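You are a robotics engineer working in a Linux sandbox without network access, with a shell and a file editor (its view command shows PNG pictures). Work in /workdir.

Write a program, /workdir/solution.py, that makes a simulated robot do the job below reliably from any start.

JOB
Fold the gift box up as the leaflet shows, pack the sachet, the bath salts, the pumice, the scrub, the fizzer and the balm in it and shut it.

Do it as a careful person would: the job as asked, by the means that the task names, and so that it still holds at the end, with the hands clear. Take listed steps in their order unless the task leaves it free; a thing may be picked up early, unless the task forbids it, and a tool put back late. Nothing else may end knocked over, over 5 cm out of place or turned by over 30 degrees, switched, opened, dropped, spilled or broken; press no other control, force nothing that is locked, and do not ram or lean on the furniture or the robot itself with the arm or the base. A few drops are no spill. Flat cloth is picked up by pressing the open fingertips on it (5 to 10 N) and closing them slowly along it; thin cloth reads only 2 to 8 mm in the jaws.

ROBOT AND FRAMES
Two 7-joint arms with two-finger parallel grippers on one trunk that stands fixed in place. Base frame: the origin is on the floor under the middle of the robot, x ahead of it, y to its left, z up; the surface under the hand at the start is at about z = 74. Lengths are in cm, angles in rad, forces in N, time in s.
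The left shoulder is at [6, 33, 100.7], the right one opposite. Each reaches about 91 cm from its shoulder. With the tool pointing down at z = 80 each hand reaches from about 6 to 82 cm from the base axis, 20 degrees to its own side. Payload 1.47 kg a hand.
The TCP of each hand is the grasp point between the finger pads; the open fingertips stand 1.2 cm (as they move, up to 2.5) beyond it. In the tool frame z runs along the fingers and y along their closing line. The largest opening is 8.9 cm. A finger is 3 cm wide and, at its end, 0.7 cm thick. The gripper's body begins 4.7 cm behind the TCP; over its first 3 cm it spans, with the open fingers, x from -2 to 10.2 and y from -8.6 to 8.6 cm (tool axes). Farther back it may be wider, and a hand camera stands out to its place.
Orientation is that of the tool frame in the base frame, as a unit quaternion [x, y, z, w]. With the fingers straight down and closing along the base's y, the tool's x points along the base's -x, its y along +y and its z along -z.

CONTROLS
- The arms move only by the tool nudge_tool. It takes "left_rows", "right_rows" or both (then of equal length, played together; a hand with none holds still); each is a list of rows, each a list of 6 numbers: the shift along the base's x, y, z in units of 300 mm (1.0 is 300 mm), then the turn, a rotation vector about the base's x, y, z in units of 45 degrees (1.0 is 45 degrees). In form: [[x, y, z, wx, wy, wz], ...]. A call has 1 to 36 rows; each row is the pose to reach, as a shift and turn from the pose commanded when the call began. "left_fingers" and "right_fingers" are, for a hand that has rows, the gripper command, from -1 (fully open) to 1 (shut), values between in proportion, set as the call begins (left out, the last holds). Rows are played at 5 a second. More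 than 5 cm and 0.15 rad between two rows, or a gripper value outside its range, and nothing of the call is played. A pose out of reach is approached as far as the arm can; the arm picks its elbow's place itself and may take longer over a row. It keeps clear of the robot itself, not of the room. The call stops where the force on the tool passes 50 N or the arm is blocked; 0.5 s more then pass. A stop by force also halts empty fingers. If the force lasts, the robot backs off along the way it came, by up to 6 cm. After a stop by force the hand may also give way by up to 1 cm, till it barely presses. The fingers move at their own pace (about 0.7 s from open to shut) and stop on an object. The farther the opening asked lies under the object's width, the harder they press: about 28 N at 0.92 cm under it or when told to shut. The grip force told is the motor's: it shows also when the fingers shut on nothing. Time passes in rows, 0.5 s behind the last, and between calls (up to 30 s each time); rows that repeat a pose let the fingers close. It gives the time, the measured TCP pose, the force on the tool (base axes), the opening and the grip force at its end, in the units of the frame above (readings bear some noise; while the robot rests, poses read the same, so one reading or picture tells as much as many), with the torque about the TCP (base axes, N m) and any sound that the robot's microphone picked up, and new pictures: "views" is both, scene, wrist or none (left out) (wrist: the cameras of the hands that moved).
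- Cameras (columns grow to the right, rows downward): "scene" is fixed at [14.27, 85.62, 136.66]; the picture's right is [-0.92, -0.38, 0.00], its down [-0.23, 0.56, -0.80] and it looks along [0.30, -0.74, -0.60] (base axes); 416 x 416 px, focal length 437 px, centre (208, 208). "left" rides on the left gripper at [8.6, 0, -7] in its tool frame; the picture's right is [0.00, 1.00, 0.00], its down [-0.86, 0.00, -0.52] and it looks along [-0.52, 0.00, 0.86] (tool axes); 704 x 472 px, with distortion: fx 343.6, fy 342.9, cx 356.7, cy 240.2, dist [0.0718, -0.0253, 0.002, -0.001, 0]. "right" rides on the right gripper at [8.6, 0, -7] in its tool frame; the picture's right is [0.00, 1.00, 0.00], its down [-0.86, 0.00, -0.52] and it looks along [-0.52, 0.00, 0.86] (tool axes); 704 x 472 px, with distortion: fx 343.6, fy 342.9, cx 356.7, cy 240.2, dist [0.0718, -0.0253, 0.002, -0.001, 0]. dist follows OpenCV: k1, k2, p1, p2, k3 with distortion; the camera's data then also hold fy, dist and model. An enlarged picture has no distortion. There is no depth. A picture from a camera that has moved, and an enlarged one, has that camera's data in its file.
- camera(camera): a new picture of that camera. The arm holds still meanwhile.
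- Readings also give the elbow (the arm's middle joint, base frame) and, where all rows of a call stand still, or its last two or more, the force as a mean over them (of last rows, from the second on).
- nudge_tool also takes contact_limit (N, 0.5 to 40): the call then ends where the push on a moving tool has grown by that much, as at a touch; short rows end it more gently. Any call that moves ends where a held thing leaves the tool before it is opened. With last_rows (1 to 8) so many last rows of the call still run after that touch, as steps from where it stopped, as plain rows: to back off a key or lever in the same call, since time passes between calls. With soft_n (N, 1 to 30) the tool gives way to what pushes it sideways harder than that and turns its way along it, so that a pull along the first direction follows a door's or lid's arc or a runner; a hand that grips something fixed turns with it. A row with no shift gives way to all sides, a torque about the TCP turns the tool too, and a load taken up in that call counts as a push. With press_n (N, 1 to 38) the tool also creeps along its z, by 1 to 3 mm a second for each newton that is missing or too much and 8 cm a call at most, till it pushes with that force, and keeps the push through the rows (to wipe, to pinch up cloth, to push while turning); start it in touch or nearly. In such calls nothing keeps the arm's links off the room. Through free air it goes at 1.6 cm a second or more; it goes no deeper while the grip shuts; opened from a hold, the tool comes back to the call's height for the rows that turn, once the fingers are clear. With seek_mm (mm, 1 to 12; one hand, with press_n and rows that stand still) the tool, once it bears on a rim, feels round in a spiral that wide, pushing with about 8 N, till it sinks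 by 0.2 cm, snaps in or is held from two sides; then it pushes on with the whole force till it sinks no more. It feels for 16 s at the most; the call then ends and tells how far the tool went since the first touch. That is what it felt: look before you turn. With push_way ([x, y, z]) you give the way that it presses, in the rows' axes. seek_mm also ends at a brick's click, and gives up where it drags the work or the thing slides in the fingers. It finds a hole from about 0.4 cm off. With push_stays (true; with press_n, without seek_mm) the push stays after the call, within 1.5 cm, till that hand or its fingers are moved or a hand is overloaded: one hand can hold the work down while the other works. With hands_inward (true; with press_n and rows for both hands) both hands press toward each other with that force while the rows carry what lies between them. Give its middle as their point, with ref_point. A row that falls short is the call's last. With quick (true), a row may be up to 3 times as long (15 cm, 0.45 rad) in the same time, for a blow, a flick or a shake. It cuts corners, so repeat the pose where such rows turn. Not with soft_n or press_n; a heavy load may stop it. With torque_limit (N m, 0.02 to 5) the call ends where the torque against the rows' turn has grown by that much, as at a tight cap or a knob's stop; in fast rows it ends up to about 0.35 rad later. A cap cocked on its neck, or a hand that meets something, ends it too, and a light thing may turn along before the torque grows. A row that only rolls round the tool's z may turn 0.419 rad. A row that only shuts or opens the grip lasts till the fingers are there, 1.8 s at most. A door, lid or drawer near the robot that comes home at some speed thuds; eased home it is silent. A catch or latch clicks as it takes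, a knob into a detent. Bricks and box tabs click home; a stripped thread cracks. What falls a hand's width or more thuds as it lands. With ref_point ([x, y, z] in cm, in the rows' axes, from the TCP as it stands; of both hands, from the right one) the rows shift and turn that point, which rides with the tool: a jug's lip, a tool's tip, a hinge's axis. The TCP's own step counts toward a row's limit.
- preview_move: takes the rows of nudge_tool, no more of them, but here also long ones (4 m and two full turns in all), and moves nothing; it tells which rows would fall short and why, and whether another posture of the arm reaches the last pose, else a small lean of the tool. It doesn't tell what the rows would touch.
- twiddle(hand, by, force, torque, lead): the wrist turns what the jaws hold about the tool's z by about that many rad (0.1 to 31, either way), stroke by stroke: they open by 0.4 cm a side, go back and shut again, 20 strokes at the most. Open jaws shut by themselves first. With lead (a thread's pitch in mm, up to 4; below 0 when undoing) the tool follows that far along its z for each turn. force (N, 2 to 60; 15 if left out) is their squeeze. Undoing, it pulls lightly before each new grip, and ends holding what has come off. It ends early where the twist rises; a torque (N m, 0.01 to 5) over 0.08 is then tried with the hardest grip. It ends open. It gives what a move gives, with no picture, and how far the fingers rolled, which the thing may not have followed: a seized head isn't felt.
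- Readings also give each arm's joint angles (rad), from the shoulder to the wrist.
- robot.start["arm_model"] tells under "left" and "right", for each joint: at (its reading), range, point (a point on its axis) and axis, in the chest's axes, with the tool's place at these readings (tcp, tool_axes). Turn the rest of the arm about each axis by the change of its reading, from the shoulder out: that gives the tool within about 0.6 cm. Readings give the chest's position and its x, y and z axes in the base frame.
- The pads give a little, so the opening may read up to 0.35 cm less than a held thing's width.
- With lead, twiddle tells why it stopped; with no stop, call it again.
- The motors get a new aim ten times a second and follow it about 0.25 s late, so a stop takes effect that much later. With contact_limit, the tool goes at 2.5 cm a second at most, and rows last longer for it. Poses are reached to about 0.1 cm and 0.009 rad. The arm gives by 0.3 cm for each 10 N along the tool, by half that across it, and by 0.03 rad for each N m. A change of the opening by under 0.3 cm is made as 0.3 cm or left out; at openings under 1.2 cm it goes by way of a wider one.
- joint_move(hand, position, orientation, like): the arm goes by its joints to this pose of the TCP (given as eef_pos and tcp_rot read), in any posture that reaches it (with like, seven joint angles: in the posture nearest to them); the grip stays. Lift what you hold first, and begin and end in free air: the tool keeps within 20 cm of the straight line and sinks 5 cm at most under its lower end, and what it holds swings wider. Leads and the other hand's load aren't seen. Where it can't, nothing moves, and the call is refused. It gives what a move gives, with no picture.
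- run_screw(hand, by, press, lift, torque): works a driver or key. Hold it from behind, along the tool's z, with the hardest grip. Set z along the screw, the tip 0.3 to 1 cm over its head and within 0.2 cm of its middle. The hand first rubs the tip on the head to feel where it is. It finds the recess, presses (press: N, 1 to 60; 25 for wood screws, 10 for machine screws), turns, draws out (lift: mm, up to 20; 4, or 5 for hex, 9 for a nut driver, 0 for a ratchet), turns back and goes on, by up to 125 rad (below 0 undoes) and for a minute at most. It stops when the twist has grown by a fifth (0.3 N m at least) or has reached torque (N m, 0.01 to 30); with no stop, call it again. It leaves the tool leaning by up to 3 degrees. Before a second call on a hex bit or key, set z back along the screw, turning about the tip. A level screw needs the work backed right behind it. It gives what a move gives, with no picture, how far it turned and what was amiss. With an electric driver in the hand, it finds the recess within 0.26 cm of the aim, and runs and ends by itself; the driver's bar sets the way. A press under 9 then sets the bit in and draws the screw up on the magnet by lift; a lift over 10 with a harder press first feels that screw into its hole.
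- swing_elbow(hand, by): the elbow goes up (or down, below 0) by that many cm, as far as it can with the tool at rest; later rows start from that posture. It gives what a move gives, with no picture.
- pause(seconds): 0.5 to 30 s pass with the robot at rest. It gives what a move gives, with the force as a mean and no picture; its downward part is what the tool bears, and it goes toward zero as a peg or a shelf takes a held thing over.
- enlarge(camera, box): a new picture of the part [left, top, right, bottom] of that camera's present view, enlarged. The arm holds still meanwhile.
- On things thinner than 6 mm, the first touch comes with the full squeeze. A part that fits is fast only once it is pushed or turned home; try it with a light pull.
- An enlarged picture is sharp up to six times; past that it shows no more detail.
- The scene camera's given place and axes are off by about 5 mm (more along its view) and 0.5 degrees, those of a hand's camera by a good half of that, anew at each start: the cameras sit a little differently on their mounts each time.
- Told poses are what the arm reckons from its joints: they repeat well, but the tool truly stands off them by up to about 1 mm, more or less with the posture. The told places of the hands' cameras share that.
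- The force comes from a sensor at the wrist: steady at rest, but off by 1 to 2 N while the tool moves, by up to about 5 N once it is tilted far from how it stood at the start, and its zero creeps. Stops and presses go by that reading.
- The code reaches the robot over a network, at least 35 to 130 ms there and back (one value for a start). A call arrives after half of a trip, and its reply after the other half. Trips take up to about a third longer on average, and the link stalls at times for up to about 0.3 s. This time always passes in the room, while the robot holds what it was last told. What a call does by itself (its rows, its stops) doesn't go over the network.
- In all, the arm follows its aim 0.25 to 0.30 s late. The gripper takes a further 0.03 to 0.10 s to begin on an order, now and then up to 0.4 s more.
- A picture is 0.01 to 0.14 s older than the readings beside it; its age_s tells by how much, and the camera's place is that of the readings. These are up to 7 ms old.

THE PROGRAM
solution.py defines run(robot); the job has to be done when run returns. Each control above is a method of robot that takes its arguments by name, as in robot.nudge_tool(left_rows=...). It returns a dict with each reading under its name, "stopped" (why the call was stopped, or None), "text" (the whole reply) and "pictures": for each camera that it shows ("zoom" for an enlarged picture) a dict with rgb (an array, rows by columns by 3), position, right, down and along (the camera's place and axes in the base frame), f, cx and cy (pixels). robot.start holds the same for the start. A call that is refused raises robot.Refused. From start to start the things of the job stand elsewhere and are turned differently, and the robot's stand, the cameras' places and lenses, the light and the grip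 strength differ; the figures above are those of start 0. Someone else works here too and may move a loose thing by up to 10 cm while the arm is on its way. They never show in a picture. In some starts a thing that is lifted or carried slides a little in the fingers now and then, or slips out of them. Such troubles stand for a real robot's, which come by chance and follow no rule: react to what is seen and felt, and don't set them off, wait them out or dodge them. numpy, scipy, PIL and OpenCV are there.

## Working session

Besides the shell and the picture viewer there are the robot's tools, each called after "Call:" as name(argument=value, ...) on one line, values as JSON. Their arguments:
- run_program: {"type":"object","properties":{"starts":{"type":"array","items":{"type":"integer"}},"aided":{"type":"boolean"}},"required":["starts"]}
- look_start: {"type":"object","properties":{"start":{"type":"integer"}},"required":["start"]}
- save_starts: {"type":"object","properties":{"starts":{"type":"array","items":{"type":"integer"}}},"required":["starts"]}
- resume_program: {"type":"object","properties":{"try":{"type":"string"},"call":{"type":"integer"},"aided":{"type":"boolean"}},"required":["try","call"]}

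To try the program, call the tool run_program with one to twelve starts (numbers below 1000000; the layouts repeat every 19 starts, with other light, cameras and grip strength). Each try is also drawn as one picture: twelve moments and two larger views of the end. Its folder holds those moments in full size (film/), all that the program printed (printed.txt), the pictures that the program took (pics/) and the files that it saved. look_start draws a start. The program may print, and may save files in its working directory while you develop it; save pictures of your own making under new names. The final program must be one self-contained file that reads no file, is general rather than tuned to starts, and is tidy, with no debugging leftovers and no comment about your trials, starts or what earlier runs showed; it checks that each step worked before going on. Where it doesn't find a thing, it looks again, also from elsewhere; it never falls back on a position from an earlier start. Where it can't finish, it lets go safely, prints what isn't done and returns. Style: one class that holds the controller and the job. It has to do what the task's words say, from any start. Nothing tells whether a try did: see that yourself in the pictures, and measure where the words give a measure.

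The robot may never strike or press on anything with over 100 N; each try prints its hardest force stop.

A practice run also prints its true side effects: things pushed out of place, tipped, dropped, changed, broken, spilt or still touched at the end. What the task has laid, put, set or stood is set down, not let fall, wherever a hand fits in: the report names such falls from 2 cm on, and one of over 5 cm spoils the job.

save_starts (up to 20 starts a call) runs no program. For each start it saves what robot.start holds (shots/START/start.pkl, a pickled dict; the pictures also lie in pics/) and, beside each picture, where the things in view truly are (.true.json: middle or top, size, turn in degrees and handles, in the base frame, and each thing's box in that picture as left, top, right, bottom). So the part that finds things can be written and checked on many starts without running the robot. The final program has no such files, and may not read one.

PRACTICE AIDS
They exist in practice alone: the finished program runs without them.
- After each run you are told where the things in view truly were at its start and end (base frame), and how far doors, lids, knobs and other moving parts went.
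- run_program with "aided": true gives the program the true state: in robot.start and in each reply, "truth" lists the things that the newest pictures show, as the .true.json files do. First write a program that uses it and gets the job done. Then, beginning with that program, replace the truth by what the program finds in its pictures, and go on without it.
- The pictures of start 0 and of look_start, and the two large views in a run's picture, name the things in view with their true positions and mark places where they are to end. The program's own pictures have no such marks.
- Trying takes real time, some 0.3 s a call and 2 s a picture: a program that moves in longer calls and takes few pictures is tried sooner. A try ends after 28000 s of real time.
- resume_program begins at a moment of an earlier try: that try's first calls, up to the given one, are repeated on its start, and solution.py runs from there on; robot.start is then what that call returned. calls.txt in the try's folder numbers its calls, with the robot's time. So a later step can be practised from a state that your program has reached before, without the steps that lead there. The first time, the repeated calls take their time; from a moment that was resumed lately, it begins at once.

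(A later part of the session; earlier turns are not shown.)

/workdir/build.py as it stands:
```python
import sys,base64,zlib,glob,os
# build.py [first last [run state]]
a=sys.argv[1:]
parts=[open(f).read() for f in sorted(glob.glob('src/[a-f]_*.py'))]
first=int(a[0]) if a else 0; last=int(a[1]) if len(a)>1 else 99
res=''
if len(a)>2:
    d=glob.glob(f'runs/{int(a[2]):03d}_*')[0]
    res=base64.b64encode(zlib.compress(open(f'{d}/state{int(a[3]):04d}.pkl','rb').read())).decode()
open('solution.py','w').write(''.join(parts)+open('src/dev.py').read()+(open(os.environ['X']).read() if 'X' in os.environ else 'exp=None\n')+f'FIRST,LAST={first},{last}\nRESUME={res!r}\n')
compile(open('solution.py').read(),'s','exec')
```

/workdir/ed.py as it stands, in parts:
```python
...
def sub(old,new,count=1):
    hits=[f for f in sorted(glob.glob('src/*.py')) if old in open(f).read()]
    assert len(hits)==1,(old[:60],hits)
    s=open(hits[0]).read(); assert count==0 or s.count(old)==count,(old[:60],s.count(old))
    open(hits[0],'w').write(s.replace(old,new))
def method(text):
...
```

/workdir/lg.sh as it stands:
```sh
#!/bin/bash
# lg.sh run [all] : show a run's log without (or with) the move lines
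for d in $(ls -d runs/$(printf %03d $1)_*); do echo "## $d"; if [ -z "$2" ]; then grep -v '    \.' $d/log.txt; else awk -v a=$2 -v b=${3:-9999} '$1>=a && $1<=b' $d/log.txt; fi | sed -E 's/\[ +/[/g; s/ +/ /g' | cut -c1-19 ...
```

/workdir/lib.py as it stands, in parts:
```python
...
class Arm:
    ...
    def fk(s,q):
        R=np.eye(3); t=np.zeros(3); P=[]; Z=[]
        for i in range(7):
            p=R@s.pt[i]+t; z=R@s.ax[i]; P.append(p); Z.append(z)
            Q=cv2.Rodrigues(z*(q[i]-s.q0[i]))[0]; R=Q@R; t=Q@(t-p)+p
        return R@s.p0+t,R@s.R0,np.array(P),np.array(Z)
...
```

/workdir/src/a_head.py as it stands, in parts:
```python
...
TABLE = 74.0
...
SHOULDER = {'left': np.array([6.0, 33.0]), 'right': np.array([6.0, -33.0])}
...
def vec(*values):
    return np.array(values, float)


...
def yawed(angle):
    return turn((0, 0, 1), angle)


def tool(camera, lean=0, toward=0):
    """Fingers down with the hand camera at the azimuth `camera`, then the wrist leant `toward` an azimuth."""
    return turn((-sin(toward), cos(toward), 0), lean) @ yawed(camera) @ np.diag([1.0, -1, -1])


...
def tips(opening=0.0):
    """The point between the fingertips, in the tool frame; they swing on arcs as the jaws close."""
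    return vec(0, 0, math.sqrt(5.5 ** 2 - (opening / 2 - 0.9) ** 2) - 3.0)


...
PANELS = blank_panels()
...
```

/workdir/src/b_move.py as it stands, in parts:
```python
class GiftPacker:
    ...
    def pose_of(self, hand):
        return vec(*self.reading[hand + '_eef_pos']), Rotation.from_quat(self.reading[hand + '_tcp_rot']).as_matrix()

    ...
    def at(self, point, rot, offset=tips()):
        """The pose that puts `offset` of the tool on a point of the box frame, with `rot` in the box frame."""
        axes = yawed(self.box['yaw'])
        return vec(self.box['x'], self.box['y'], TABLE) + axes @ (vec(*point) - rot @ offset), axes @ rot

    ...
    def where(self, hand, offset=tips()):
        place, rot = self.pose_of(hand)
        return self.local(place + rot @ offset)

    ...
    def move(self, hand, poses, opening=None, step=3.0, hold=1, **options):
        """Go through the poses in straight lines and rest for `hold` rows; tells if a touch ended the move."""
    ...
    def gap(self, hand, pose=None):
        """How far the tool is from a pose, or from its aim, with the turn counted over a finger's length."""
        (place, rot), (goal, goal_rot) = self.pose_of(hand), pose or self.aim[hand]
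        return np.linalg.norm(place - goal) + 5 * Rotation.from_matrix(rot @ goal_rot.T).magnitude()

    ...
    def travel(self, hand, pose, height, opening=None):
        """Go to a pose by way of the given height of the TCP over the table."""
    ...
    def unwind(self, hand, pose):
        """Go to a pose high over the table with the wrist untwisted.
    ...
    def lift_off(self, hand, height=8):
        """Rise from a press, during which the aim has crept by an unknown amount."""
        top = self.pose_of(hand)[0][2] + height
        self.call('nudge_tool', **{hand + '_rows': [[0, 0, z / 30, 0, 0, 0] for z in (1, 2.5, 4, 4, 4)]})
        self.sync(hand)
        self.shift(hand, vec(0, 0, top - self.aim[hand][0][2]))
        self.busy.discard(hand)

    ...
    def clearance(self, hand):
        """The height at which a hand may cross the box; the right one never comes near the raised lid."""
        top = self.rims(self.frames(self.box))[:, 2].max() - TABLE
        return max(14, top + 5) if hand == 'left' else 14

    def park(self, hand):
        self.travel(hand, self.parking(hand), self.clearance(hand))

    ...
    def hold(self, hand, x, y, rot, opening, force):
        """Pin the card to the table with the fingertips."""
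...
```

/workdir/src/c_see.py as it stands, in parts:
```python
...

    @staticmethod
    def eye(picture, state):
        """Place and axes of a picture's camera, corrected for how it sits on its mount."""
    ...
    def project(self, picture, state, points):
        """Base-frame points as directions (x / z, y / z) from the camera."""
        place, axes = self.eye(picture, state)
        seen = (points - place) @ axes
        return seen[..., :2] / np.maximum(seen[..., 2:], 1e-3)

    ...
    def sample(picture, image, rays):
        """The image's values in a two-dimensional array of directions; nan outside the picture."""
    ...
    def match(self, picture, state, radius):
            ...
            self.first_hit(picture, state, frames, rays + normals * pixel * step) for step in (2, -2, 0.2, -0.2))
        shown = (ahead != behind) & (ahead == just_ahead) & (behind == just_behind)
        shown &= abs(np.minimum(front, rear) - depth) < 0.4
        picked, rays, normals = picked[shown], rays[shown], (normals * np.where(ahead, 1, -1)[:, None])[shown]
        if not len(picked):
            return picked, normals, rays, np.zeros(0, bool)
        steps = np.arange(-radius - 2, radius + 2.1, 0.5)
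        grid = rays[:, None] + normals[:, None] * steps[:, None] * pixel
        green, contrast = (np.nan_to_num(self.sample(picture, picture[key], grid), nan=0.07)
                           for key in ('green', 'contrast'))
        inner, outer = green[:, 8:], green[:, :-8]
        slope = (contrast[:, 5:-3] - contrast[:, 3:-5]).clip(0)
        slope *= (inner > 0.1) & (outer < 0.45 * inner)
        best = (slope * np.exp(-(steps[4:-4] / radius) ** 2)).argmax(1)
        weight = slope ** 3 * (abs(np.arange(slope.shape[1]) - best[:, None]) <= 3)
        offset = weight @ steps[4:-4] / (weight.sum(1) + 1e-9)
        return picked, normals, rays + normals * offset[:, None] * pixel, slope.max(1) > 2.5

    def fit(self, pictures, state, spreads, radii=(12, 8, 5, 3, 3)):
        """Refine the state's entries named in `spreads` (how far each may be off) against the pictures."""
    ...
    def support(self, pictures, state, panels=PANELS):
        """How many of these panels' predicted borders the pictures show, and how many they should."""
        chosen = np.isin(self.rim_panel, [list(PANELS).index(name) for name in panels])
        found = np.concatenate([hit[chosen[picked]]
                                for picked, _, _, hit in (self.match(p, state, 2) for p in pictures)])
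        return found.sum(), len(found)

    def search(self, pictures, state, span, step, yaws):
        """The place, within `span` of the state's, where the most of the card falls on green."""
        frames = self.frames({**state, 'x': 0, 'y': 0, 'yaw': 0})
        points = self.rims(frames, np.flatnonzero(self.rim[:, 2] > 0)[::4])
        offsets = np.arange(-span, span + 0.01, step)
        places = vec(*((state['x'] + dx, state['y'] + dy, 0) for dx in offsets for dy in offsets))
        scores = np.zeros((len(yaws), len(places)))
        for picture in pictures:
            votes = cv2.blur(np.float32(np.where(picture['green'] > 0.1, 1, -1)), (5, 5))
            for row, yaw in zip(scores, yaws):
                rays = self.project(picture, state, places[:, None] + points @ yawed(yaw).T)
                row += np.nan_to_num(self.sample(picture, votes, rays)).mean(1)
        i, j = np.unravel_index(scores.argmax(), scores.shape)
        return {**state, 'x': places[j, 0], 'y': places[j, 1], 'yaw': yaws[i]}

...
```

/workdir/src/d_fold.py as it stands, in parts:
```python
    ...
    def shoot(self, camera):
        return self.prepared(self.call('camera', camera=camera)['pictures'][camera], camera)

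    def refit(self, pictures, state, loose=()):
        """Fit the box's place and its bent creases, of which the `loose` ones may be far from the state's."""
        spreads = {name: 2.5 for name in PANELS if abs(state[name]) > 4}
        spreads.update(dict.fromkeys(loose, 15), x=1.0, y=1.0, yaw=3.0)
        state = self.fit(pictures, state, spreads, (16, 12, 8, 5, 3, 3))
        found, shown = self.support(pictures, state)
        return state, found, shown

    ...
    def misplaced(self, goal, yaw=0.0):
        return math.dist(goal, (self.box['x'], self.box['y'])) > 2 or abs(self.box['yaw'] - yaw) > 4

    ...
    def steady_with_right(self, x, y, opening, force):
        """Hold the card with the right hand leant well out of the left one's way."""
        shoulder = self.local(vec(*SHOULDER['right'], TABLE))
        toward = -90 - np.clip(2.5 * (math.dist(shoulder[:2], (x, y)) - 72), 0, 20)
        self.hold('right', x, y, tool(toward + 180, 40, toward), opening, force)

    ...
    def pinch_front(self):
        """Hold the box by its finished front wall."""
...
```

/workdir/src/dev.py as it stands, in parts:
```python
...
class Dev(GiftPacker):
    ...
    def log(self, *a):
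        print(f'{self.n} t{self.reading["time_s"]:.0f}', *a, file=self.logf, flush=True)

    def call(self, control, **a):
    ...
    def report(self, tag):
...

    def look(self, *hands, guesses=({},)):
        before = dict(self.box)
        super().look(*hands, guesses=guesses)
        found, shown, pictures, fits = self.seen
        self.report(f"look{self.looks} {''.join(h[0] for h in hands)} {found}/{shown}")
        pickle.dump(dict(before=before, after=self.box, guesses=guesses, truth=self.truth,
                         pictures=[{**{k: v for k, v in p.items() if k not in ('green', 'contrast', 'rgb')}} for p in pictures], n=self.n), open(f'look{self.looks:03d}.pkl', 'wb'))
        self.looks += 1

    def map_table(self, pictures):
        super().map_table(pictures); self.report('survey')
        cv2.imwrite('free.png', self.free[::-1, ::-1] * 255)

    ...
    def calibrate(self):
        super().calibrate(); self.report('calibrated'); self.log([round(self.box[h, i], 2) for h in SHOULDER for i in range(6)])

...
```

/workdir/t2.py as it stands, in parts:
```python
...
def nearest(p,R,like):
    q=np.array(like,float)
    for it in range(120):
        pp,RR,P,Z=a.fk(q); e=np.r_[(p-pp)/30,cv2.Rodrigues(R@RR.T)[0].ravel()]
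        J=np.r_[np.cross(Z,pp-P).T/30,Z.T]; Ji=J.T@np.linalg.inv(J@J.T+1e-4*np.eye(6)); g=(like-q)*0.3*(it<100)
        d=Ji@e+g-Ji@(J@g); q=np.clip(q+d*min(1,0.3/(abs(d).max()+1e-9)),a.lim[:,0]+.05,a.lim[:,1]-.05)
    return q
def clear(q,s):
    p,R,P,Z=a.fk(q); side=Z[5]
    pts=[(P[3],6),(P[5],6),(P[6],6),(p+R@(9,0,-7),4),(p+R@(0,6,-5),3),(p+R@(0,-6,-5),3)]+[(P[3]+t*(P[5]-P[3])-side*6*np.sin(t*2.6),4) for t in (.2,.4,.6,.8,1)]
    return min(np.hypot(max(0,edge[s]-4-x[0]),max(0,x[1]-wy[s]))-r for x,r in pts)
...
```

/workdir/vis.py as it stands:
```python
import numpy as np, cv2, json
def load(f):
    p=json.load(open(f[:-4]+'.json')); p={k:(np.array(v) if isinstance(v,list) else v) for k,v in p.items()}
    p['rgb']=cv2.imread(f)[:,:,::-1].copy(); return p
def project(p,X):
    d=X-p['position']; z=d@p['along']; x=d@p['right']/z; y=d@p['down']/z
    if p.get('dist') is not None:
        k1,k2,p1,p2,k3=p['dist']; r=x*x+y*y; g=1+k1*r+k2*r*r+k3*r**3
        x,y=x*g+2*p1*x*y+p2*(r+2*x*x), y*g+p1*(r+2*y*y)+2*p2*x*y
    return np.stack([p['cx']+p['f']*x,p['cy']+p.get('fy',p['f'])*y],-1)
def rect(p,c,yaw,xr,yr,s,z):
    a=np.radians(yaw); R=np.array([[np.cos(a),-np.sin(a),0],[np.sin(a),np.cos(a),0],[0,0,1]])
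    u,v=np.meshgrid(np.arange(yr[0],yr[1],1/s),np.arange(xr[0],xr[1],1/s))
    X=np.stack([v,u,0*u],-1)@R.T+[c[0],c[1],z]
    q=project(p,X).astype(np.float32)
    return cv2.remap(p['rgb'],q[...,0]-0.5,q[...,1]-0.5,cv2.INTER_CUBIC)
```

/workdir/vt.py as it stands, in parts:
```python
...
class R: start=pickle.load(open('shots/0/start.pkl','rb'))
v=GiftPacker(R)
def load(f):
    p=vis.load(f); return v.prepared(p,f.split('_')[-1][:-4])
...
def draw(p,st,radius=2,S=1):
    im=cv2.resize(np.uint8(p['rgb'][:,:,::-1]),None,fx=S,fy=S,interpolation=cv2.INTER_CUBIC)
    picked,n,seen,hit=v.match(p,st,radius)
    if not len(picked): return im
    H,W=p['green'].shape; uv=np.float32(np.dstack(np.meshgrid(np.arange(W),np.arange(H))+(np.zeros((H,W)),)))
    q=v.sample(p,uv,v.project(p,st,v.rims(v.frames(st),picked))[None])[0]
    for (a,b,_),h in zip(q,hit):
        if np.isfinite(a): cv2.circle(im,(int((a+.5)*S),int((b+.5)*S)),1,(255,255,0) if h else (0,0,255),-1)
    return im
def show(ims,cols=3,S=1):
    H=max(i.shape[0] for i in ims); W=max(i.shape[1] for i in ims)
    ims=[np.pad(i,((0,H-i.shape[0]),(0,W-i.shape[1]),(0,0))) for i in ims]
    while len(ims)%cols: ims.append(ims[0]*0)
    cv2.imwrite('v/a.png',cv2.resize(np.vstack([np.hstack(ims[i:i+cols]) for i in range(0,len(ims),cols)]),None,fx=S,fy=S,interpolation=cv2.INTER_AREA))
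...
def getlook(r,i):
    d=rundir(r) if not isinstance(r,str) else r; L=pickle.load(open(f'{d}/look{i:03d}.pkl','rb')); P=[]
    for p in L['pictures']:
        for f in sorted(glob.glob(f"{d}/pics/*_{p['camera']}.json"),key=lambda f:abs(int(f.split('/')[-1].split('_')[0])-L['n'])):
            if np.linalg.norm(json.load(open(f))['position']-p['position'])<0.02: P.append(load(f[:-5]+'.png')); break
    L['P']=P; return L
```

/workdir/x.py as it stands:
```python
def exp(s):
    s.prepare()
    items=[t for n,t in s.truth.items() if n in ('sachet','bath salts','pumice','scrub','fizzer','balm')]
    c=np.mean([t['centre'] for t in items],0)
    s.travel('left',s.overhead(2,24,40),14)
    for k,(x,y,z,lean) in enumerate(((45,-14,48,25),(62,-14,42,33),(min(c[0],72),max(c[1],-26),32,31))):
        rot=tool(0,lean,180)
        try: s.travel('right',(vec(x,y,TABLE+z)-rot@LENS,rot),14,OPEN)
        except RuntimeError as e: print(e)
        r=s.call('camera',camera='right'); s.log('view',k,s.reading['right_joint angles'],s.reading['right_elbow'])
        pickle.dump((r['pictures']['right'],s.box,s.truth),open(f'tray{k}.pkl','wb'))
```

```bash
cd /workdir && ./lg.sh 55 | cut -c1-150; ./lg.sh 55 0 8 | grep -A12 start12 | cut -c1-150; ./lg.sh 55 10 24 | grep -A22 start13 | cut -c1-100
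```

```text
## runs/055_start1
9 t16 survey 67.66 23.19 38.4 e(-0.2 -0.2 0.4)
9 t16 spot [64. 21.]
9 t16 == laying the blank square
12 t23 look0 l 72/94 67.60 23.25 38.6 e(-0.3 -0.1 0.6)
17 t32 STOP stopped in row 3 (left hand): the held thing left the tool; the commanded pose is now the measured one
24 t41 look1 lr 21/426 64.87 21.28 -0.6 e(-2.9 -2.0 -38.6)
42 t67 calibrated 64.86 21.81 -0.4 e(-2.9 -1.5 -38.4)
42 t67 [np.float64(0.01), np.float64(0.13), np.float64(-0.04), np.float64(-0.07), np.float64(0.01), np.float64(0.02), np.float64(-0.0), np.float64(-0.
47 t74 view 0 [-0.583, -0.969, 0.747, 2.232, 0.607, 1.264, -0.016] [-10.38, -17.92, 120.5]
50 t78 view 1 [-1.122, -0.595, 1.333, 2.077, 0.634, 0.702, -0.049] [3.91, -16.91, 125.71]
53 t81 view 2 [-1.642, -0.59, 1.878, 1.983, 0.717, 0.524, -0.115] [12.2, -15.79, 124.19]
## runs/055_start12
4 t18 STOP stopped (right hand): the force on the tool passed its limit at 87 N (the readings are from after the stop); t
13 t27 survey 46.69 19.57 4.9 e(-0.0 -0.1 -0.1)
13 t27 spot [43. 19.]
13 t27 == laying the blank square
16 t34 look0 l 70/94 46.80 19.57 5.0 e(0.1 -0.1 -0.0)
21 t44 STOP stopped in row 3 (left hand): the held thing left the tool; the commanded pose is now the measured one
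28 t51 look1 lr 283/435 43.73 19.09 2.2 e(0.0 -0.1 -0.8)
46 t79 calibrated 43.70 19.24 2.6 e(0.0 0.0 -0.4)
46 t79 [np.float64(-0.18), np.float64(0.09), np.float64(0.03), np.float64(-0.01), np.float64(0.03), np.float64(-0.12), np.float64(0.33), np.float64(-0
51 t86 view 0 [-0.588, -0.972, 0.747, 2.236, 0.616, 1.264, -0.019] [-10.41, -17.81, 120.4]
54 t90 view 1 [-1.131, -0.602, 1.333, 2.075, 0.651, 0.705, -0.066] [4.0, -16.7, 125.51]
57 t93 view 2 [-0.284, -1.216, 0.801, 2.932, 0.853, 0.827, -0.176] [-18.1, -22.0, 114.29]
## runs/055_start13
9 t16 survey 53.74 26.04 -22.8 e(0.0 0.2 0.2)
9 t16 spot [45. 22.]
9 t16 == laying the blank square
12 t23 look0 l 67/95 53.78 26.00 -22.7 e(0.1 0.2 0.3)
16 t30 STOP stopped in row 5 (left hand): the held thing left the tool; the commanded pose is now the measured one
18 t35 STOP stopped in row 3 (left hand): the held thing left the tool; the commanded pose is now the measured one
25 t42 look1 lr 368/392 45.12 22.66 -10.5 e(0.1 0.1 -0.5)
28 t45 look2 l 71/95 45.00 22.77 -10.5 e(-0.0 0.2 -0.5)
32 t53 STOP stopped in row 10 (left hand): the held thing left the tool; the commanded pose is now the measured one
34 t56 STOP stopped in row 3 (left hand): the held thing left the tool; the commanded pose is now the measured one
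40 t61 look3 lr 375/411 44.60 22.16 -8.4 e(0.1 0.2 -0.4)
43 t64 look4 l 66/96 44.44 22.27 -8.3 e(-0.1 0.3 -0.3)
47 t71 STOP stopped in row 7 (left hand): the held thing left the tool; the commanded pose is now the measured one
49 t74 STOP stopped in row 3 (left hand): the held thing left the tool; the commanded pose is now the measured one
55 t80 look5 lr 388/419 44.36 22.05 -8.1 e(0.2 0.2 -0.1)
55 t80 run > exp > prepare > ensure > ensure TimeoutError('laying the blank square')
## runs/055_start5
9 t16 survey 44.31 20.63 34.8 e(0.3 -0.1 -0.2)
9 t16 spot [45. 18.]
9 t16 == laying the blank square
12 t23 look0 l 59/94 45.03 20.68 35.6 e(1.0 -0.0 0.6)
17 t33 STOP stopped in row 3 (left hand): the held thing left the tool; the commanded pose is now the measured one
24 t40 look1 lr 20/417 45.94 19.11 1.2 e(1.1 -1.2 -32.8)
42 t67 calibrated 46.18 19.58 0.8 e(1.4 -0.7 -33.2)
42 t67 [np.float64(0.07), np.float64(0.07), np.float64(-0.03), np.float64(-0.05), np.float64(0.05), np.float64(0.0), np.float64(0.02), np.float64(0.02
47 t73 view 0 [-0.567, -0.956, 0.745, 2.234, 0.59, 1.251, -0.002] [-10.39, -18.31, 120.7]
50 t76 view 1 [-1.119, -0.578, 1.335, 2.075, 0.597, 0.698, -0.023] [4.1, -17.28, 125.88]
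53 t79 view 2 [-0.689, -0.667, 1.075, 2.585, 0.812, 0.497, -0.215] [-3.5, -19.19, 125.3]
## runs/055_start12
1 t6 . survey l [0.94 16. 37.48] [-0. -0.1 0.1] 8.89 [-0.1 -0.7 -0. 2.4 0. 0.9 -0.1]
2 t9 . swing_in_right r [-51.4 -96.67 31.98] [0.2 0.3 0.3] 0.0 [-2.8 0.9 1.9 1.6 -0.9 1.8 2.2] -45.0
3 t16 . swing_in_right r [-44.45 -42.01 50.51] [-0.2 0.2 0.4] 0.0 [-2.2 -1.1 -0.1 1.6 -0.1 2.6 0.8] -13.0
4 t18 STOP stopped (right hand): the force on the tool passed its limit at 87 N (the readings are from after the stop); t
4 t18 . swing_in_right r [-27.63 -50.96 46.35] [-0. 2. 0.6] 0.0 [-1.8 -1. 0.5 1.7 0.4 2.4 0.9] -11.0
5 t19 . shift r [-32.28 -46.61 48.38] [0.9 0.2 0.4] 0.0 [-1.6 -1. 0.4 1.7 0.3 2.5 0.9] -10.0
6 t21 . swing_in_right r [-8.81 -25.13 27.54] [-0.1 0.5 0. ] 0.0 [-0.9 -0.7 1.2 2. 0.6 1.5 0.2] -17.0
8 t22 . survey l [0.94 15.99 37.49] [0. 0.1 0.1] 8.89 [-0.1 -0.7 -0. 2.4 0. 0.9 -0.1]
## runs/055_start13
1 t6 . survey l [-6.62 14.56 37.5 ] [0.1 -0.1 -0.2] 8.88 [-0.4 -0.4 0.2 2.2 0.3 0.9 -0.4]
2 t10 . swing_in_right r [-0.17 -34.53 27.6 ] [-0. 0.1 0.1] 8.88 [-0.9 -0.7 1.2 2. 0.6 1.5 0.2] -17.0
4 t11 . survey l [-6.68 14.54 37.51] [0.3 -0.1 0.1] 8.88 [-0.4 -0.4 0.1 2.2 0.3 0.9 -0.4]
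## runs/055_start13
10 t22 . travel l [-0.02 4.98 11.51] [0.2 -0.5 0.4] 7.99 [-0.4 0.2 0.5 2.1 -0.1 0.9 -0.3]
11 t23 . travel l [-0.07 4.89 9.09] [0.1 -0.2 0.3] 7.99 [-0.4 0.3 0.5 2.1 -0.1 0.8 -0.2]
12 t23 look0 l 67/95 53.78 26.00 -22.7 e(0.1 0.2 0.3)
13 t25 . hold l [-0.05 4.93 -0.35] [-0.3 -0.1 0.1] 7.99 [-0.4 0.5 0.4 2.1 -0.3 0.6 -0.1]
14 t26 . press l [0.01 5.05 -0.68] [-3. -0.6 6.4] 8.1 [-0.4 0.5 0.4 2.1 -0.3 0.6 -0.1]
15 t28 . press l [0.02 5.06 -0.68] [-4.8 -1.6 11.9] 8.1 [-0.4 0.5 0.4 2.1 -0.3 0.6 -0.1]
16 t30 STOP stopped in row 5 (left hand): the held thing left the tool; the commanded pose is now th
16 t30 . press l [9.64 8.16 -0.49] [0. -0.1 2. ] 7.88 [-0.3 0.4 0.4 2.2 -0.3 0.6 -0.1]
17 t34 . move l [0.4 5.1 -1.1] [3.2 0.8 9.9] 8.25 [-0.3 0.2 0.4 2.5 -0.2 0.4 0.3]
18 t35 STOP stopped in row 3 (left hand): the held thing left the tool; the commanded pose is now th
18 t35 . lay_blank l [-0.04 4.99 1.97] [-0.1 -0.3 0.5] 7.88 [-0.3 0.1 0.4 2.5 -0.1 0.5 0.2]
19 t36 . shift l [-0.11 5. 6.91] [-0.2 0. 0.3] 7.88 [-0.3 -0. 0.4 2.5 0. 0.7 0.1]
20 t38 . travel l [-0.94 10.99 20.64] [0. -0.1 -0.1] 7.88 [-0.3 -0.5 0.3 2.6 0.2 0.8 -0.2]
21 t39 . travel l [-0.89 10.99 20.65] [-0. -0.1 0.2] 7.88 [-0.3 -0.5 0.3 2.6 0.2 0.8 -0.2]
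22 t41 . travel r [6.36 -18.71 18.63] [0.2 0.3 -0.2] 8.88 [-1.6 -0.7 1.9 1.7 0.8 1.3 0.1] -13.0
23 t42 . travel r [6.41 -18.76 18.62] [0. 0.3 -0.3] 8.88 [-1.6 -0.7 1.9 1.7 0.8 1.3 0.1] -13.0
## runs/055_start5
10 t22 . travel l [0.05 4.9 11.57] [0. 0. 0.2] 8.0 [-0.2 -0.3 0.4 2.6 0.1 0.8 0.7]
11 t23 . travel l [0.02 4.92 9.14] [0. 0. 0.] 8.0 [-0.2 -0.2 0.5 2.6 0.1 0.7 0.7]
12 t23 look0 l 59/94 45.03 20.68 35.6 e(1.0 -0.0 0.6)
13 t25 . hold l [0.04 4.89 -0.26] [-0. 0.1 0.1] 8.0 [-0.2 0.1 0.4 2.6 -0.2 0.4 1. ]
14 t27 . press l [0.05 4.9 -0.62] [-1.9 1.1 7.2] 8.12 [-0.2 0.1 0.4 2.6 -0.2 0.4 1. ]
```

```bash
cd /workdir && cat > t4.py <<'E'
from vt import *
L=getlook('runs/055_start5',0); L2=getlook('runs/055_start13',2)
show([draw(L['P'][0],L['after']),draw(L2['P'][0],L2['after'])]+[cv2.imread(f) for f in sorted(glob.glob('runs/055_start12/film/*'))[1:4:1]][:2],2)
print(sorted(glob.glob('runs/055_start12/film/*')))
E
python3 t4.py; cat t2.py | head -60
```

```text
['runs/055_start12/film/00_0s.png', 'runs/055_start12/film/01_6s.png', 'runs/055_start12/film/02_21s.png', 'runs/055_start12/film/03_27s.png', 'runs/055_start12/film/04_40s.png', 'runs/055_start12/film/05_45s.png', 'runs/055_start12/film/06_58s.png', 'runs/055_start12/film/07_63s.png', 'runs/055_start12/film/08_75s.png', 'runs/055_start12/film/09_81s.png', 'runs/055_start12/film/10_92s.png', 'runs/055_start12/film/11_93s.png']
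from vt import *
ns={}; exec(open('lib.py').read(),ns); Arm=ns['Arm']; a=Arm(ns['START0'],'right')
edge=[18,42,28,38,33,27,38,22,42,33,28,17.5,21,35,18.7,33,38,22.5,23]
wy=[-47,-38,-42,-37,-47,-48,-38,-52,-37,-42,-42,-48,-43,-38,-52,-42,-37,-52,-42]
def nearest(p,R,like):
    q=np.array(like,float)
    for it in range(120):
        pp,RR,P,Z=a.fk(q); e=np.r_[(p-pp)/30,cv2.Rodrigues(R@RR.T)[0].ravel()]
        J=np.r_[np.cross(Z,pp-P).T/30,Z.T]; Ji=J.T@np.linalg.inv(J@J.T+1e-4*np.eye(6)); g=(like-q)*0.3*(it<100)
        d=Ji@e+g-Ji@(J@g); q=np.clip(q+d*min(1,0.3/(abs(d).max()+1e-9)),a.lim[:,0]+.05,a.lim[:,1]-.05)
    return q
def clear(q,s):
    p,R,P,Z=a.fk(q); side=Z[5]
    pts=[(P[3],6),(P[5],6),(P[6],6),(p+R@(9,0,-7),4),(p+R@(0,6,-5),3),(p+R@(0,-6,-5),3)]+[(P[3]+t*(P[5]-P[3])-side*6*np.sin(t*2.6),4) for t in (.2,.4,.6,.8,1)]
    return min(np.hypot(max(0,edge[s]-4-x[0]),max(0,x[1]-wy[s]))-r for x,r in pts)
if __name__=='__main__':
  for s in range(19):
    if s==12: continue
    d=pickle.load(open(f'shots/{s}/start.pkl','rb')); q0=vec(*d['right_joint angles']); out=[]
    p0,R0,_,_=a.fk(q0)
    for goal,cam in (((38,-5,104),-70),((38,-5,104),0),((34,0,106),0)):
        h=math.atan2(goal[1]+33,goal[0]-6); roll=math.radians(cam)-h
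        q1=nearest(vec(*goal),tool(cam),vec(h-2.0,-0.7,1.7,1.9,0.7,1.3,-roll-0.6))
        path=np.linspace(q0,q1,30); T=np.array([a.fk(q)[0] for q in path])
        u=(T[-1]-T[0])/np.linalg.norm(T[-1]-T[0]); dev=np.linalg.norm(np.cross(T-T[0],u),axis=1).max()
        out.append(f'c{min(clear(q,s) for q in path):.1f} dev{dev:.0f} z{T[:,2].min():.0f}')
    print(s,q0,f'{clear(q0,s):.1f}',out)
  print(q1)
```

View /workdir/v/a.png

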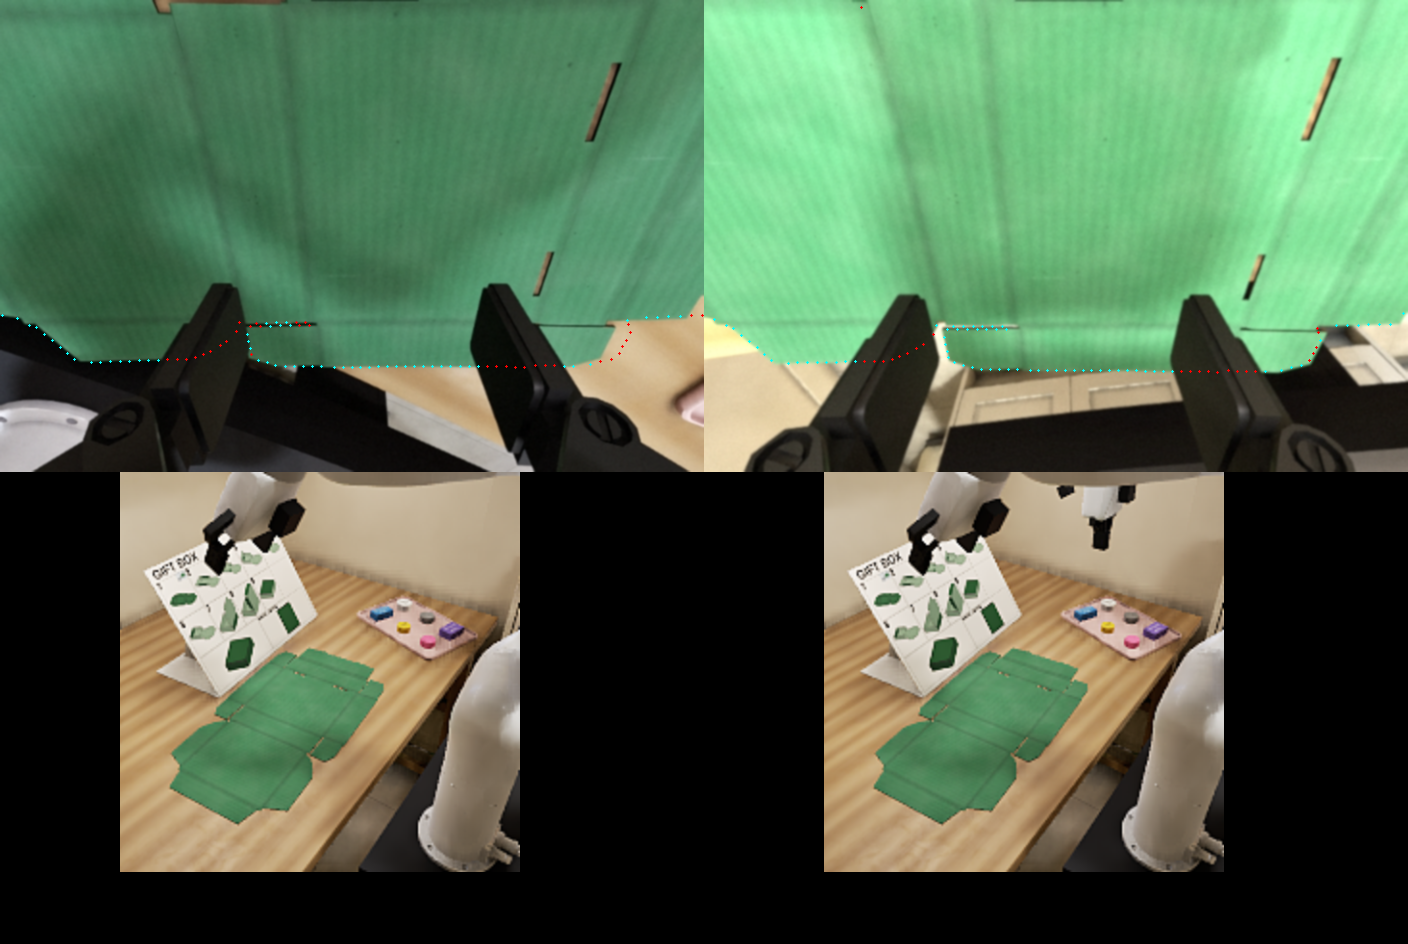

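```bash
cd /workdir && cat > t5.py <<'E'
from t2 import *
d=pickle.load(open('shots/12/start.pkl','rb')); R0=Rotation.from_quat(d['right_tcp_rot']).as_matrix(); print(d['right_eef_pos'],R0.round(2),d['right_joint angles'])
q0=vec(-2.2,-1.1,-0.1,1.6,-0.1,2.6,0.8); p0,R,_,_=a.fk(q0); print(p0,R.round(2))
goal=vec(40,-6,104); h=math.atan2(goal[1]+33,goal[0]-6)
q1=nearest(goal,tool(0),vec(h-2.0,-0.7,1.7,1.9,0.7,1.3,h-0.6))
for way in ([],[(16,-14,124)],[(14,-16,126),(24,-10,120)],[(14,-16,126),(30,-12,114)],[(14,-16,126),(34,-14,108)]):
    q=q0.copy(); p=p0; c=99
    for w in way:
        for t in np.linspace(0,1,8)[1:]:
            q=nearest(p+t*(vec(*w)-p),R0,q); c=min(c,clear(q,12))
        p=vec(*w)
    path=np.linspace(q,q1,30)
    print(way,q.round(1),round(c,1),round(min(clear(x,12) for x in path),1),a.fk(q)[0].round())
E
python3 t5.py
```

```text
[38.12, -86.42, 102.41] [[-1.  0.  0.]
 [ 0.  1.  0.]
 [-0.  0. -1.]] [-1.681, 0.969, 1.433, 1.061, -0.977, 1.749, 2.534]
[  6.06 -25.96 127.88] [[-1.   -0.01  0.01]
 [-0.01  1.   -0.05]
 [-0.01 -0.05 -1.  ]]
[] [-2.2 -1.1 -0.1  1.6 -0.1  2.6  0.8] 99 -4.0 [  6. -26. 128.]
[(16, -14, 124)] [-2.2 -1.3 -0.   1.5 -0.2  3.   0.8] 12.9 -2.2 [ 16. -14. 124.]
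[(14, -16, 126), (24, -10, 120)] [-2.3 -1.4  0.   1.4 -0.3  3.1  0.5] 12.9 -0.7 [ 22. -11. 121.]
[(14, -16, 126), (30, -12, 114)] [-2.4 -1.6  0.   1.5 -0.   3.1  0.7] 12.9 0.1 [ 27. -14. 116.]
[(14, -16, 126), (34, -14, 108)] [-2.5 -1.8 -0.   1.7  0.3  3.1  1. ] 12.9 1.3 [ 31. -18. 110.]
```

```bash
cd /workdir && cat > t5.py <<'E'
from t2 import *
q0=vec(-2.2,-1.1,-0.1,1.6,-0.1,2.6,0.8)
def ik(goal,cam):
    h=math.atan2(goal[1]+33,goal[0]-6); roll=math.radians(cam)-h
    return nearest(vec(*goal),tool(cam),vec(h-2.0,-0.7,1.7,1.9,0.7,1.3,-roll-0.6))
for goal in ((40,-6,104),(30,0,108),(25,0,112),(25,5,112),(20,0,118),(20,-10,122),(30,8,110),(15,-15,125)):
    for cam in (0,40):
        q1=ik(goal,cam); path=np.linspace(q0,q1,30); T=np.array([a.fk(q)[0] for q in path])
        u=(T[-1]-T[0])/np.linalg.norm(T[-1]-T[0]); dev=np.linalg.norm(np.cross(T-T[0],u),axis=1).max()
        print(goal,cam,q1.round(1),round(min(clear(x,12) for x in path),1),round(dev),T[:,2].min().round())
E
python3 t5.py
```

```text
(40, -6, 104) 0 [-0.9 -0.8  1.2  1.9  0.7  1.6  0.1] -4.0 24 104.0
(40, -6, 104) 40 [-0.9 -0.8  1.2  1.9  0.7  1.6 -0.6] -4.0 24 104.0
(30, 0, 108) 0 [-0.6 -0.8  1.   1.9  0.7  1.7  0.3] -4.0 23 108.0
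(30, 0, 108) 40 [-0.6 -0.8  1.   1.9  0.7  1.7 -0.4] -4.0 23 108.0
(25, 0, 112) 0 [-0.5 -0.8  0.9  1.9  0.7  1.8  0.4] -4.0 20 112.0
(25, 0, 112) 40 [-0.5 -0.8  0.9  1.9  0.7  1.8 -0.3] -4.0 20 112.0
(25, 5, 112) 0 [-0.5 -0.7  1.1  1.7  0.6  1.7  0.6] -4.0 24 112.0
(25, 5, 112) 40 [-0.5 -0.7  1.1  1.7  0.6  1.7 -0.1] -4.0 24 112.0
(20, 0, 118) 0 [-0.4 -0.8  0.8  1.7  0.6  2.   0.5] -3.2 19 118.0
(20, 0, 118) 40 [-0.4 -0.8  0.8  1.7  0.6  2.  -0.2] -3.7 19 118.0
(20, -10, 122) 0 [-0.5 -0.9  0.6  1.7  0.5  2.1  0.2] -1.8 13 122.0
(20, -10, 122) 40 [-0.5 -0.9  0.6  1.7  0.5  2.1 -0.5] -2.3 13 122.0
(30, 8, 110) 0 [-0.8 -0.6  1.3  1.6  0.6  1.7  0.6] -4.0 27 110.0
(30, 8, 110) 40 [-0.8 -0.6  1.3  1.6  0.6  1.7 -0.1] -4.0 27 110.0
(15, -15, 125) 0 [-0.3 -0.9  0.4  1.7  0.4  2.3  0.2] 0.2 9 125.0
(15, -15, 125) 40 [-0.3 -0.9  0.4  1.7  0.4  2.3 -0.5] -0.3 9 125.0
```

```bash
cd /workdir && python3 - <<'E'
s=open('t5.py').read()
s=s.replace("((40,-6,104),(30,0,108),(25,0,112),(25,5,112),(20,0,118),(20,-10,122),(30,8,110),(15,-15,125))","((6,-26,127),(9,-24,127),(8,-20,127),(4,-20,127),(10,-28,127))").replace("for cam in (0,40)","for cam in (0,)")
s+="        q2=ik((40,-6,104),0); print('   on',round(min(clear(x,12) for x in np.linspace(q1,q2,30)),1))\n"
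open('t5.py','w').write(s)
E
python3 t5.py
```

```text
(6, -26, 127) 0 [ 0.2 -1.   0.1  1.7  0.2  2.4  0.4] 3.3 5 127.0
   on 12.6
(9, -24, 127) 0 [-0.1 -1.   0.2  1.7  0.2  2.4  0.1] 2.4 5 127.0
   on 12.3
(8, -20, 127) 0 [ 0.  -1.   0.3  1.7  0.3  2.4  0.4] 2.6 5 127.0
   on 16.2
(4, -20, 127) 0 [ 0.3 -1.   0.3  1.7  0.3  2.4  0.7] 3.6 4 127.0
   on 17.3
(10, -28, 127) 0 [-0.5 -1.   0.1  1.7  0.2  2.4 -0.3] 2.0 4 127.0
   on 8.3
```

```bash
cd /workdir && python3 - <<'E'
from ed import *
sub("""    @staticmethod
    def prepared(picture, camera):""","""    def prepared(self, picture, camera):""")
method('''
    def prepared(self, picture, camera):
        """The picture with measures of greenness added, and the hand's own fingers blanked out."""
        rgb = cv2.GaussianBlur(np.float32(picture['rgb']), (0, 0), 0.8)
        picture = {key: np.asarray(value) for key, value in picture.items() if value is not None}
        picture['camera'] = camera
        if camera in SHOULDER:
            (place, rot), opening = self.pose_of(camera), self.reading[camera + '_opening']
            half, end = opening / 2, tips(opening)[2] + 0.2
            for side in (-1, 1):
                corners = vec(*((x, side * y, z) for x in (-1.8, 1.8) for y, z in (
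                    (half - 0.3, end), (half + 1.1, end), (half + 2.2, -1.5), (half - 0.6, -4.5), (half + 4.5, -4.5))))
                pixels = self.project(picture, {}, place + corners @ rot.T) * picture['f'] + (picture['cx'], picture['cy'])
                cv2.fillConvexPoly(rgb, cv2.convexHull(np.int32(pixels)), (math.nan,) * 3)
        red, green, blue = cv2.split(rgb)
        return {**picture, 'rgb': rgb, 'contrast': green - red,
                'green': np.minimum(green - red, 2 * (green - blue) + 4) / (green + red + 12)}
''')
sub("""        green, contrast = (np.nan_to_num(self.sample(picture, picture[key], grid), nan=0.07)
                           for key in ('green', 'contrast'))
""","""        green, contrast = (self.sample(picture, picture[key], grid) for key in ('green', 'contrast'))
""")
sub("slope = (contrast[:, 5:-3] - contrast[:, 3:-5]).clip(0)","slope = np.nan_to_num(contrast[:, 5:-3] - contrast[:, 3:-5]).clip(0)")
sub("votes = cv2.blur(np.float32(np.where(picture['green'] > 0.1, 1, -1)), (5, 5))","votes = cv2.blur(np.nan_to_num(np.sign(picture['green'] - 0.1)), (5, 5))")
method('''
    def best_fit(self, pictures, starts, guesses):
        """The fit that the pictures bear out best, and the share of its borders that they show."""
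        fits = []
        for start in starts:
            for guess in guesses:
                state = {**start, **guess}
                spreads = {name: 2.5 for name in PANELS if abs(state[name]) > 4}
                spreads.update(dict.fromkeys(guess, 15), x=1.0, y=1.0, yaw=3.0)
                state = self.fit(pictures, state, spreads, (16, 12, 8, 5, 3, 3))
                fits.append((state, *self.support(pictures, state)))
        state, found, shown = max(fits, key=lambda fit: 3 * fit[1] - fit[2])
        self.seen = found, shown, pictures, fits
        return state, found / max(shown, 20)
'''.replace('def best_fit','def refit'))
sub("def refit(","def best_fit(")
method('''
    def look(self, hand, guesses=({},)):
        """Update the box from a picture of one hand; tells whether it shows the box about where it was."""
        state, share = self.best_fit([self.shoot(hand)], [self.box], guesses)
        if share > 0.6:
            self.box = state
        return share > 0.6

    def inspect(self, guesses=({},)):
        """Look at the box with each hand that is free, and search round about if it isn't where it was."""
        hands = [hand for hand in SHOULDER if hand not in self.busy]
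        self.box.update(guesses[0])
        for _ in range(3):
            for hand in hands:
                self.park(hand)
            pictures = [self.shoot(hand) for hand in hands]
            state, share = self.best_fit(pictures, [self.box], guesses)
            if share < 0.65:
                found = self.find(pictures + [self.shoot('scene')], self.box, 15, self.box['yaw'])
                state, share = self.best_fit(pictures, [self.box, found], guesses)
            moved = self.misplaced((state['x'], state['y']), state['yaw'])
            self.box = state
            if share > 0.45 and not moved:
                return

    def find(self, pictures, state, span, heading):
        state = self.search(pictures, state, span, 2.5, heading + np.arange(-45, 46, 9.0))
        return self.search(pictures, state, 3, 1, state['yaw'] + np.arange(-9, 10, 3.0))

    def locate_blank(self, pictures):
        """Search the whole table for the flat blank, any way round."""
        starts = [self.find(pictures, {**self.box, 'x': 50, 'y': 10}, 35, heading) for heading in (-90, 0, 90, 180)]
        self.box, share = self.best_fit(pictures, starts, [{}])
        return share > 0.45

    def carried(self, point, goal, yaw, count):
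        """The places and turns through which a point of the box passes as the box slides to the goal."""
        start = vec(self.box['x'], self.box['y'], 0)
        spins = ((t, yawed((yaw - self.box['yaw']) * t)) for t in np.arange(1, count + 1) / count)
        return [(start + t * (vec(*goal, 0) - start) + spin @ (point - start), spin) for t, spin in spins]

    def lay_blank(self, goal):
        """Slide the blank square under the fingertips of both hands."""
        self.steady_with_right(0, -10.5, 0, 12)
        self.hold('left', 0, 18, tool(0), 0, 12)
        rows = {}
        for hand in SHOULDER:
            place, rot = self.pose_of(hand)
            start = place + rot @ tips()
            path = self.carried(start, goal, 0, 32)
            rows[hand + '_rows'] = [[*((point - start) / 30).tolist(), 0, 0, 0] for point, _ in path + path[-1:] * 2]
        self.call('nudge_tool', **rows, press_n=12, push_way=[0, 0, -1])
        self.box.update(x=goal[0], y=goal[1], yaw=0.0)
        for hand in SHOULDER:
            self.lift_off(hand)
        self.inspect()

    def slide_box(self, goal, yaw):
        self.pinch_front()
        place, rot = self.aim['right']
        self.move('right', [(point, spin @ rot) for point, spin in self.carried(place, goal, yaw, 8)], step=1)
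        self.box.update(x=goal[0], y=goal[1], yaw=yaw)
        self.inspect()

    def approach(self, hand, point, rot, offset, opening):
        """Hover at a point of the box frame, and follow the box if it is seen to have moved."""
        for last in (False, False, True):
            self.travel(hand, self.at(point, rot, offset), self.clearance(hand), opening)
            if not self.look(hand) and not last:
                before = self.at(point, rot, offset)
                self.inspect()
                if np.linalg.norm(before[0] - self.at(point, rot, offset)[0]) < 1:
                    return self.travel(hand, self.at(point, rot, offset), self.clearance(hand))
            elif self.gap(hand, self.at(point, rot, offset)) < 1.2:
                return
        raise RuntimeError('the box does not keep its place')

    def swing_in_right(self):
        """Bring the right hand to the table; from out beside the robot it comes in over its shoulder."""
        (place, rot), axis = self.aim['right'], vec(*SHOULDER['right'], 0)
        x, y, z = place - axis
        if y < -0.6 * abs(x):
            self.move('right', [(axis + (-2, 0.9 * y, z + 6), rot)], 0)
            self.move('right', [(axis + (-2, -12, 127), rot), (axis + (-4, 9, 127), rot)])
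            self.unwind('right', (axis + (-4, 12, 127), tool(0)))
        self.unwind('right', (vec(40, -6, TABLE + 30), tool(0)))
''')
sub("> 2 or abs(self.box['yaw'] - yaw) > 4","> 2.5 or abs(self.box['yaw'] - yaw) > 5")
s=open('src/dev.py').read()
a=s.index("    def look("); b=s.index("    def map_table")
s=s[:a]+'''    def best_fit(self, pictures, starts, guesses):
        state, share = super().best_fit(pictures, starts, guesses)
        found, shown, pictures, fits = self.seen
        keep, self.box = self.box, state
        self.report(f"look{self.looks} {''.join(p['camera'][0] for p in pictures)} {found}/{shown}"); self.box = keep
        pickle.dump(dict(starts=starts, after=state, guesses=guesses, truth=self.truth, reading={k: v for k, v in self.reading.items() if k != 'pictures'},
                         pictures=[{**{k: v for k, v in p.items() if k not in ('green', 'contrast', 'rgb')}} for p in pictures], n=self.n), open(f'look{self.looks:03d}.pkl', 'wb'))
        self.looks += 1
        return state, share

'''+s[b:]
s=s.replace("self.log([round(self.box[h, i], 2) for h in SHOULDER for i in range(6)])","self.log(vec(*[self.box[h, i] for h in SHOULDER for i in range(6)]))")
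open('src/dev.py','w').write(s)
s=open('vt.py').read()
s=s.replace("L['P']=P; return L","L['P']=P; return L").replace("P=[]\n    for p in L","P=[]; v.reading=L.get('reading',v.reading)\n    for p in L").replace("np.uint8(p['rgb'][:,:,::-1])","np.uint8(np.nan_to_num(p['rgb'][:,:,::-1],nan=90))")
open('vt.py','w').write(s)
E
grep -n "self.look(" src/*.py; X=x.py python3 build.py 0 0
```

```text
src/b_move.py:172:            if not self.look(hand) and not last:
src/d_fold.py:188:            self.look('left', guesses=[{wall: angle} for angle in (30, 15, 0)])
src/d_fold.py:257:            self.look('right', guesses=[dict(zip(FRONT, (0, a, a))) for a in (12, 20, 0)])
src/d_fold.py:337:        self.look('left', guesses=[{'flap': angle} for angle in (25, 12, 0)])
```

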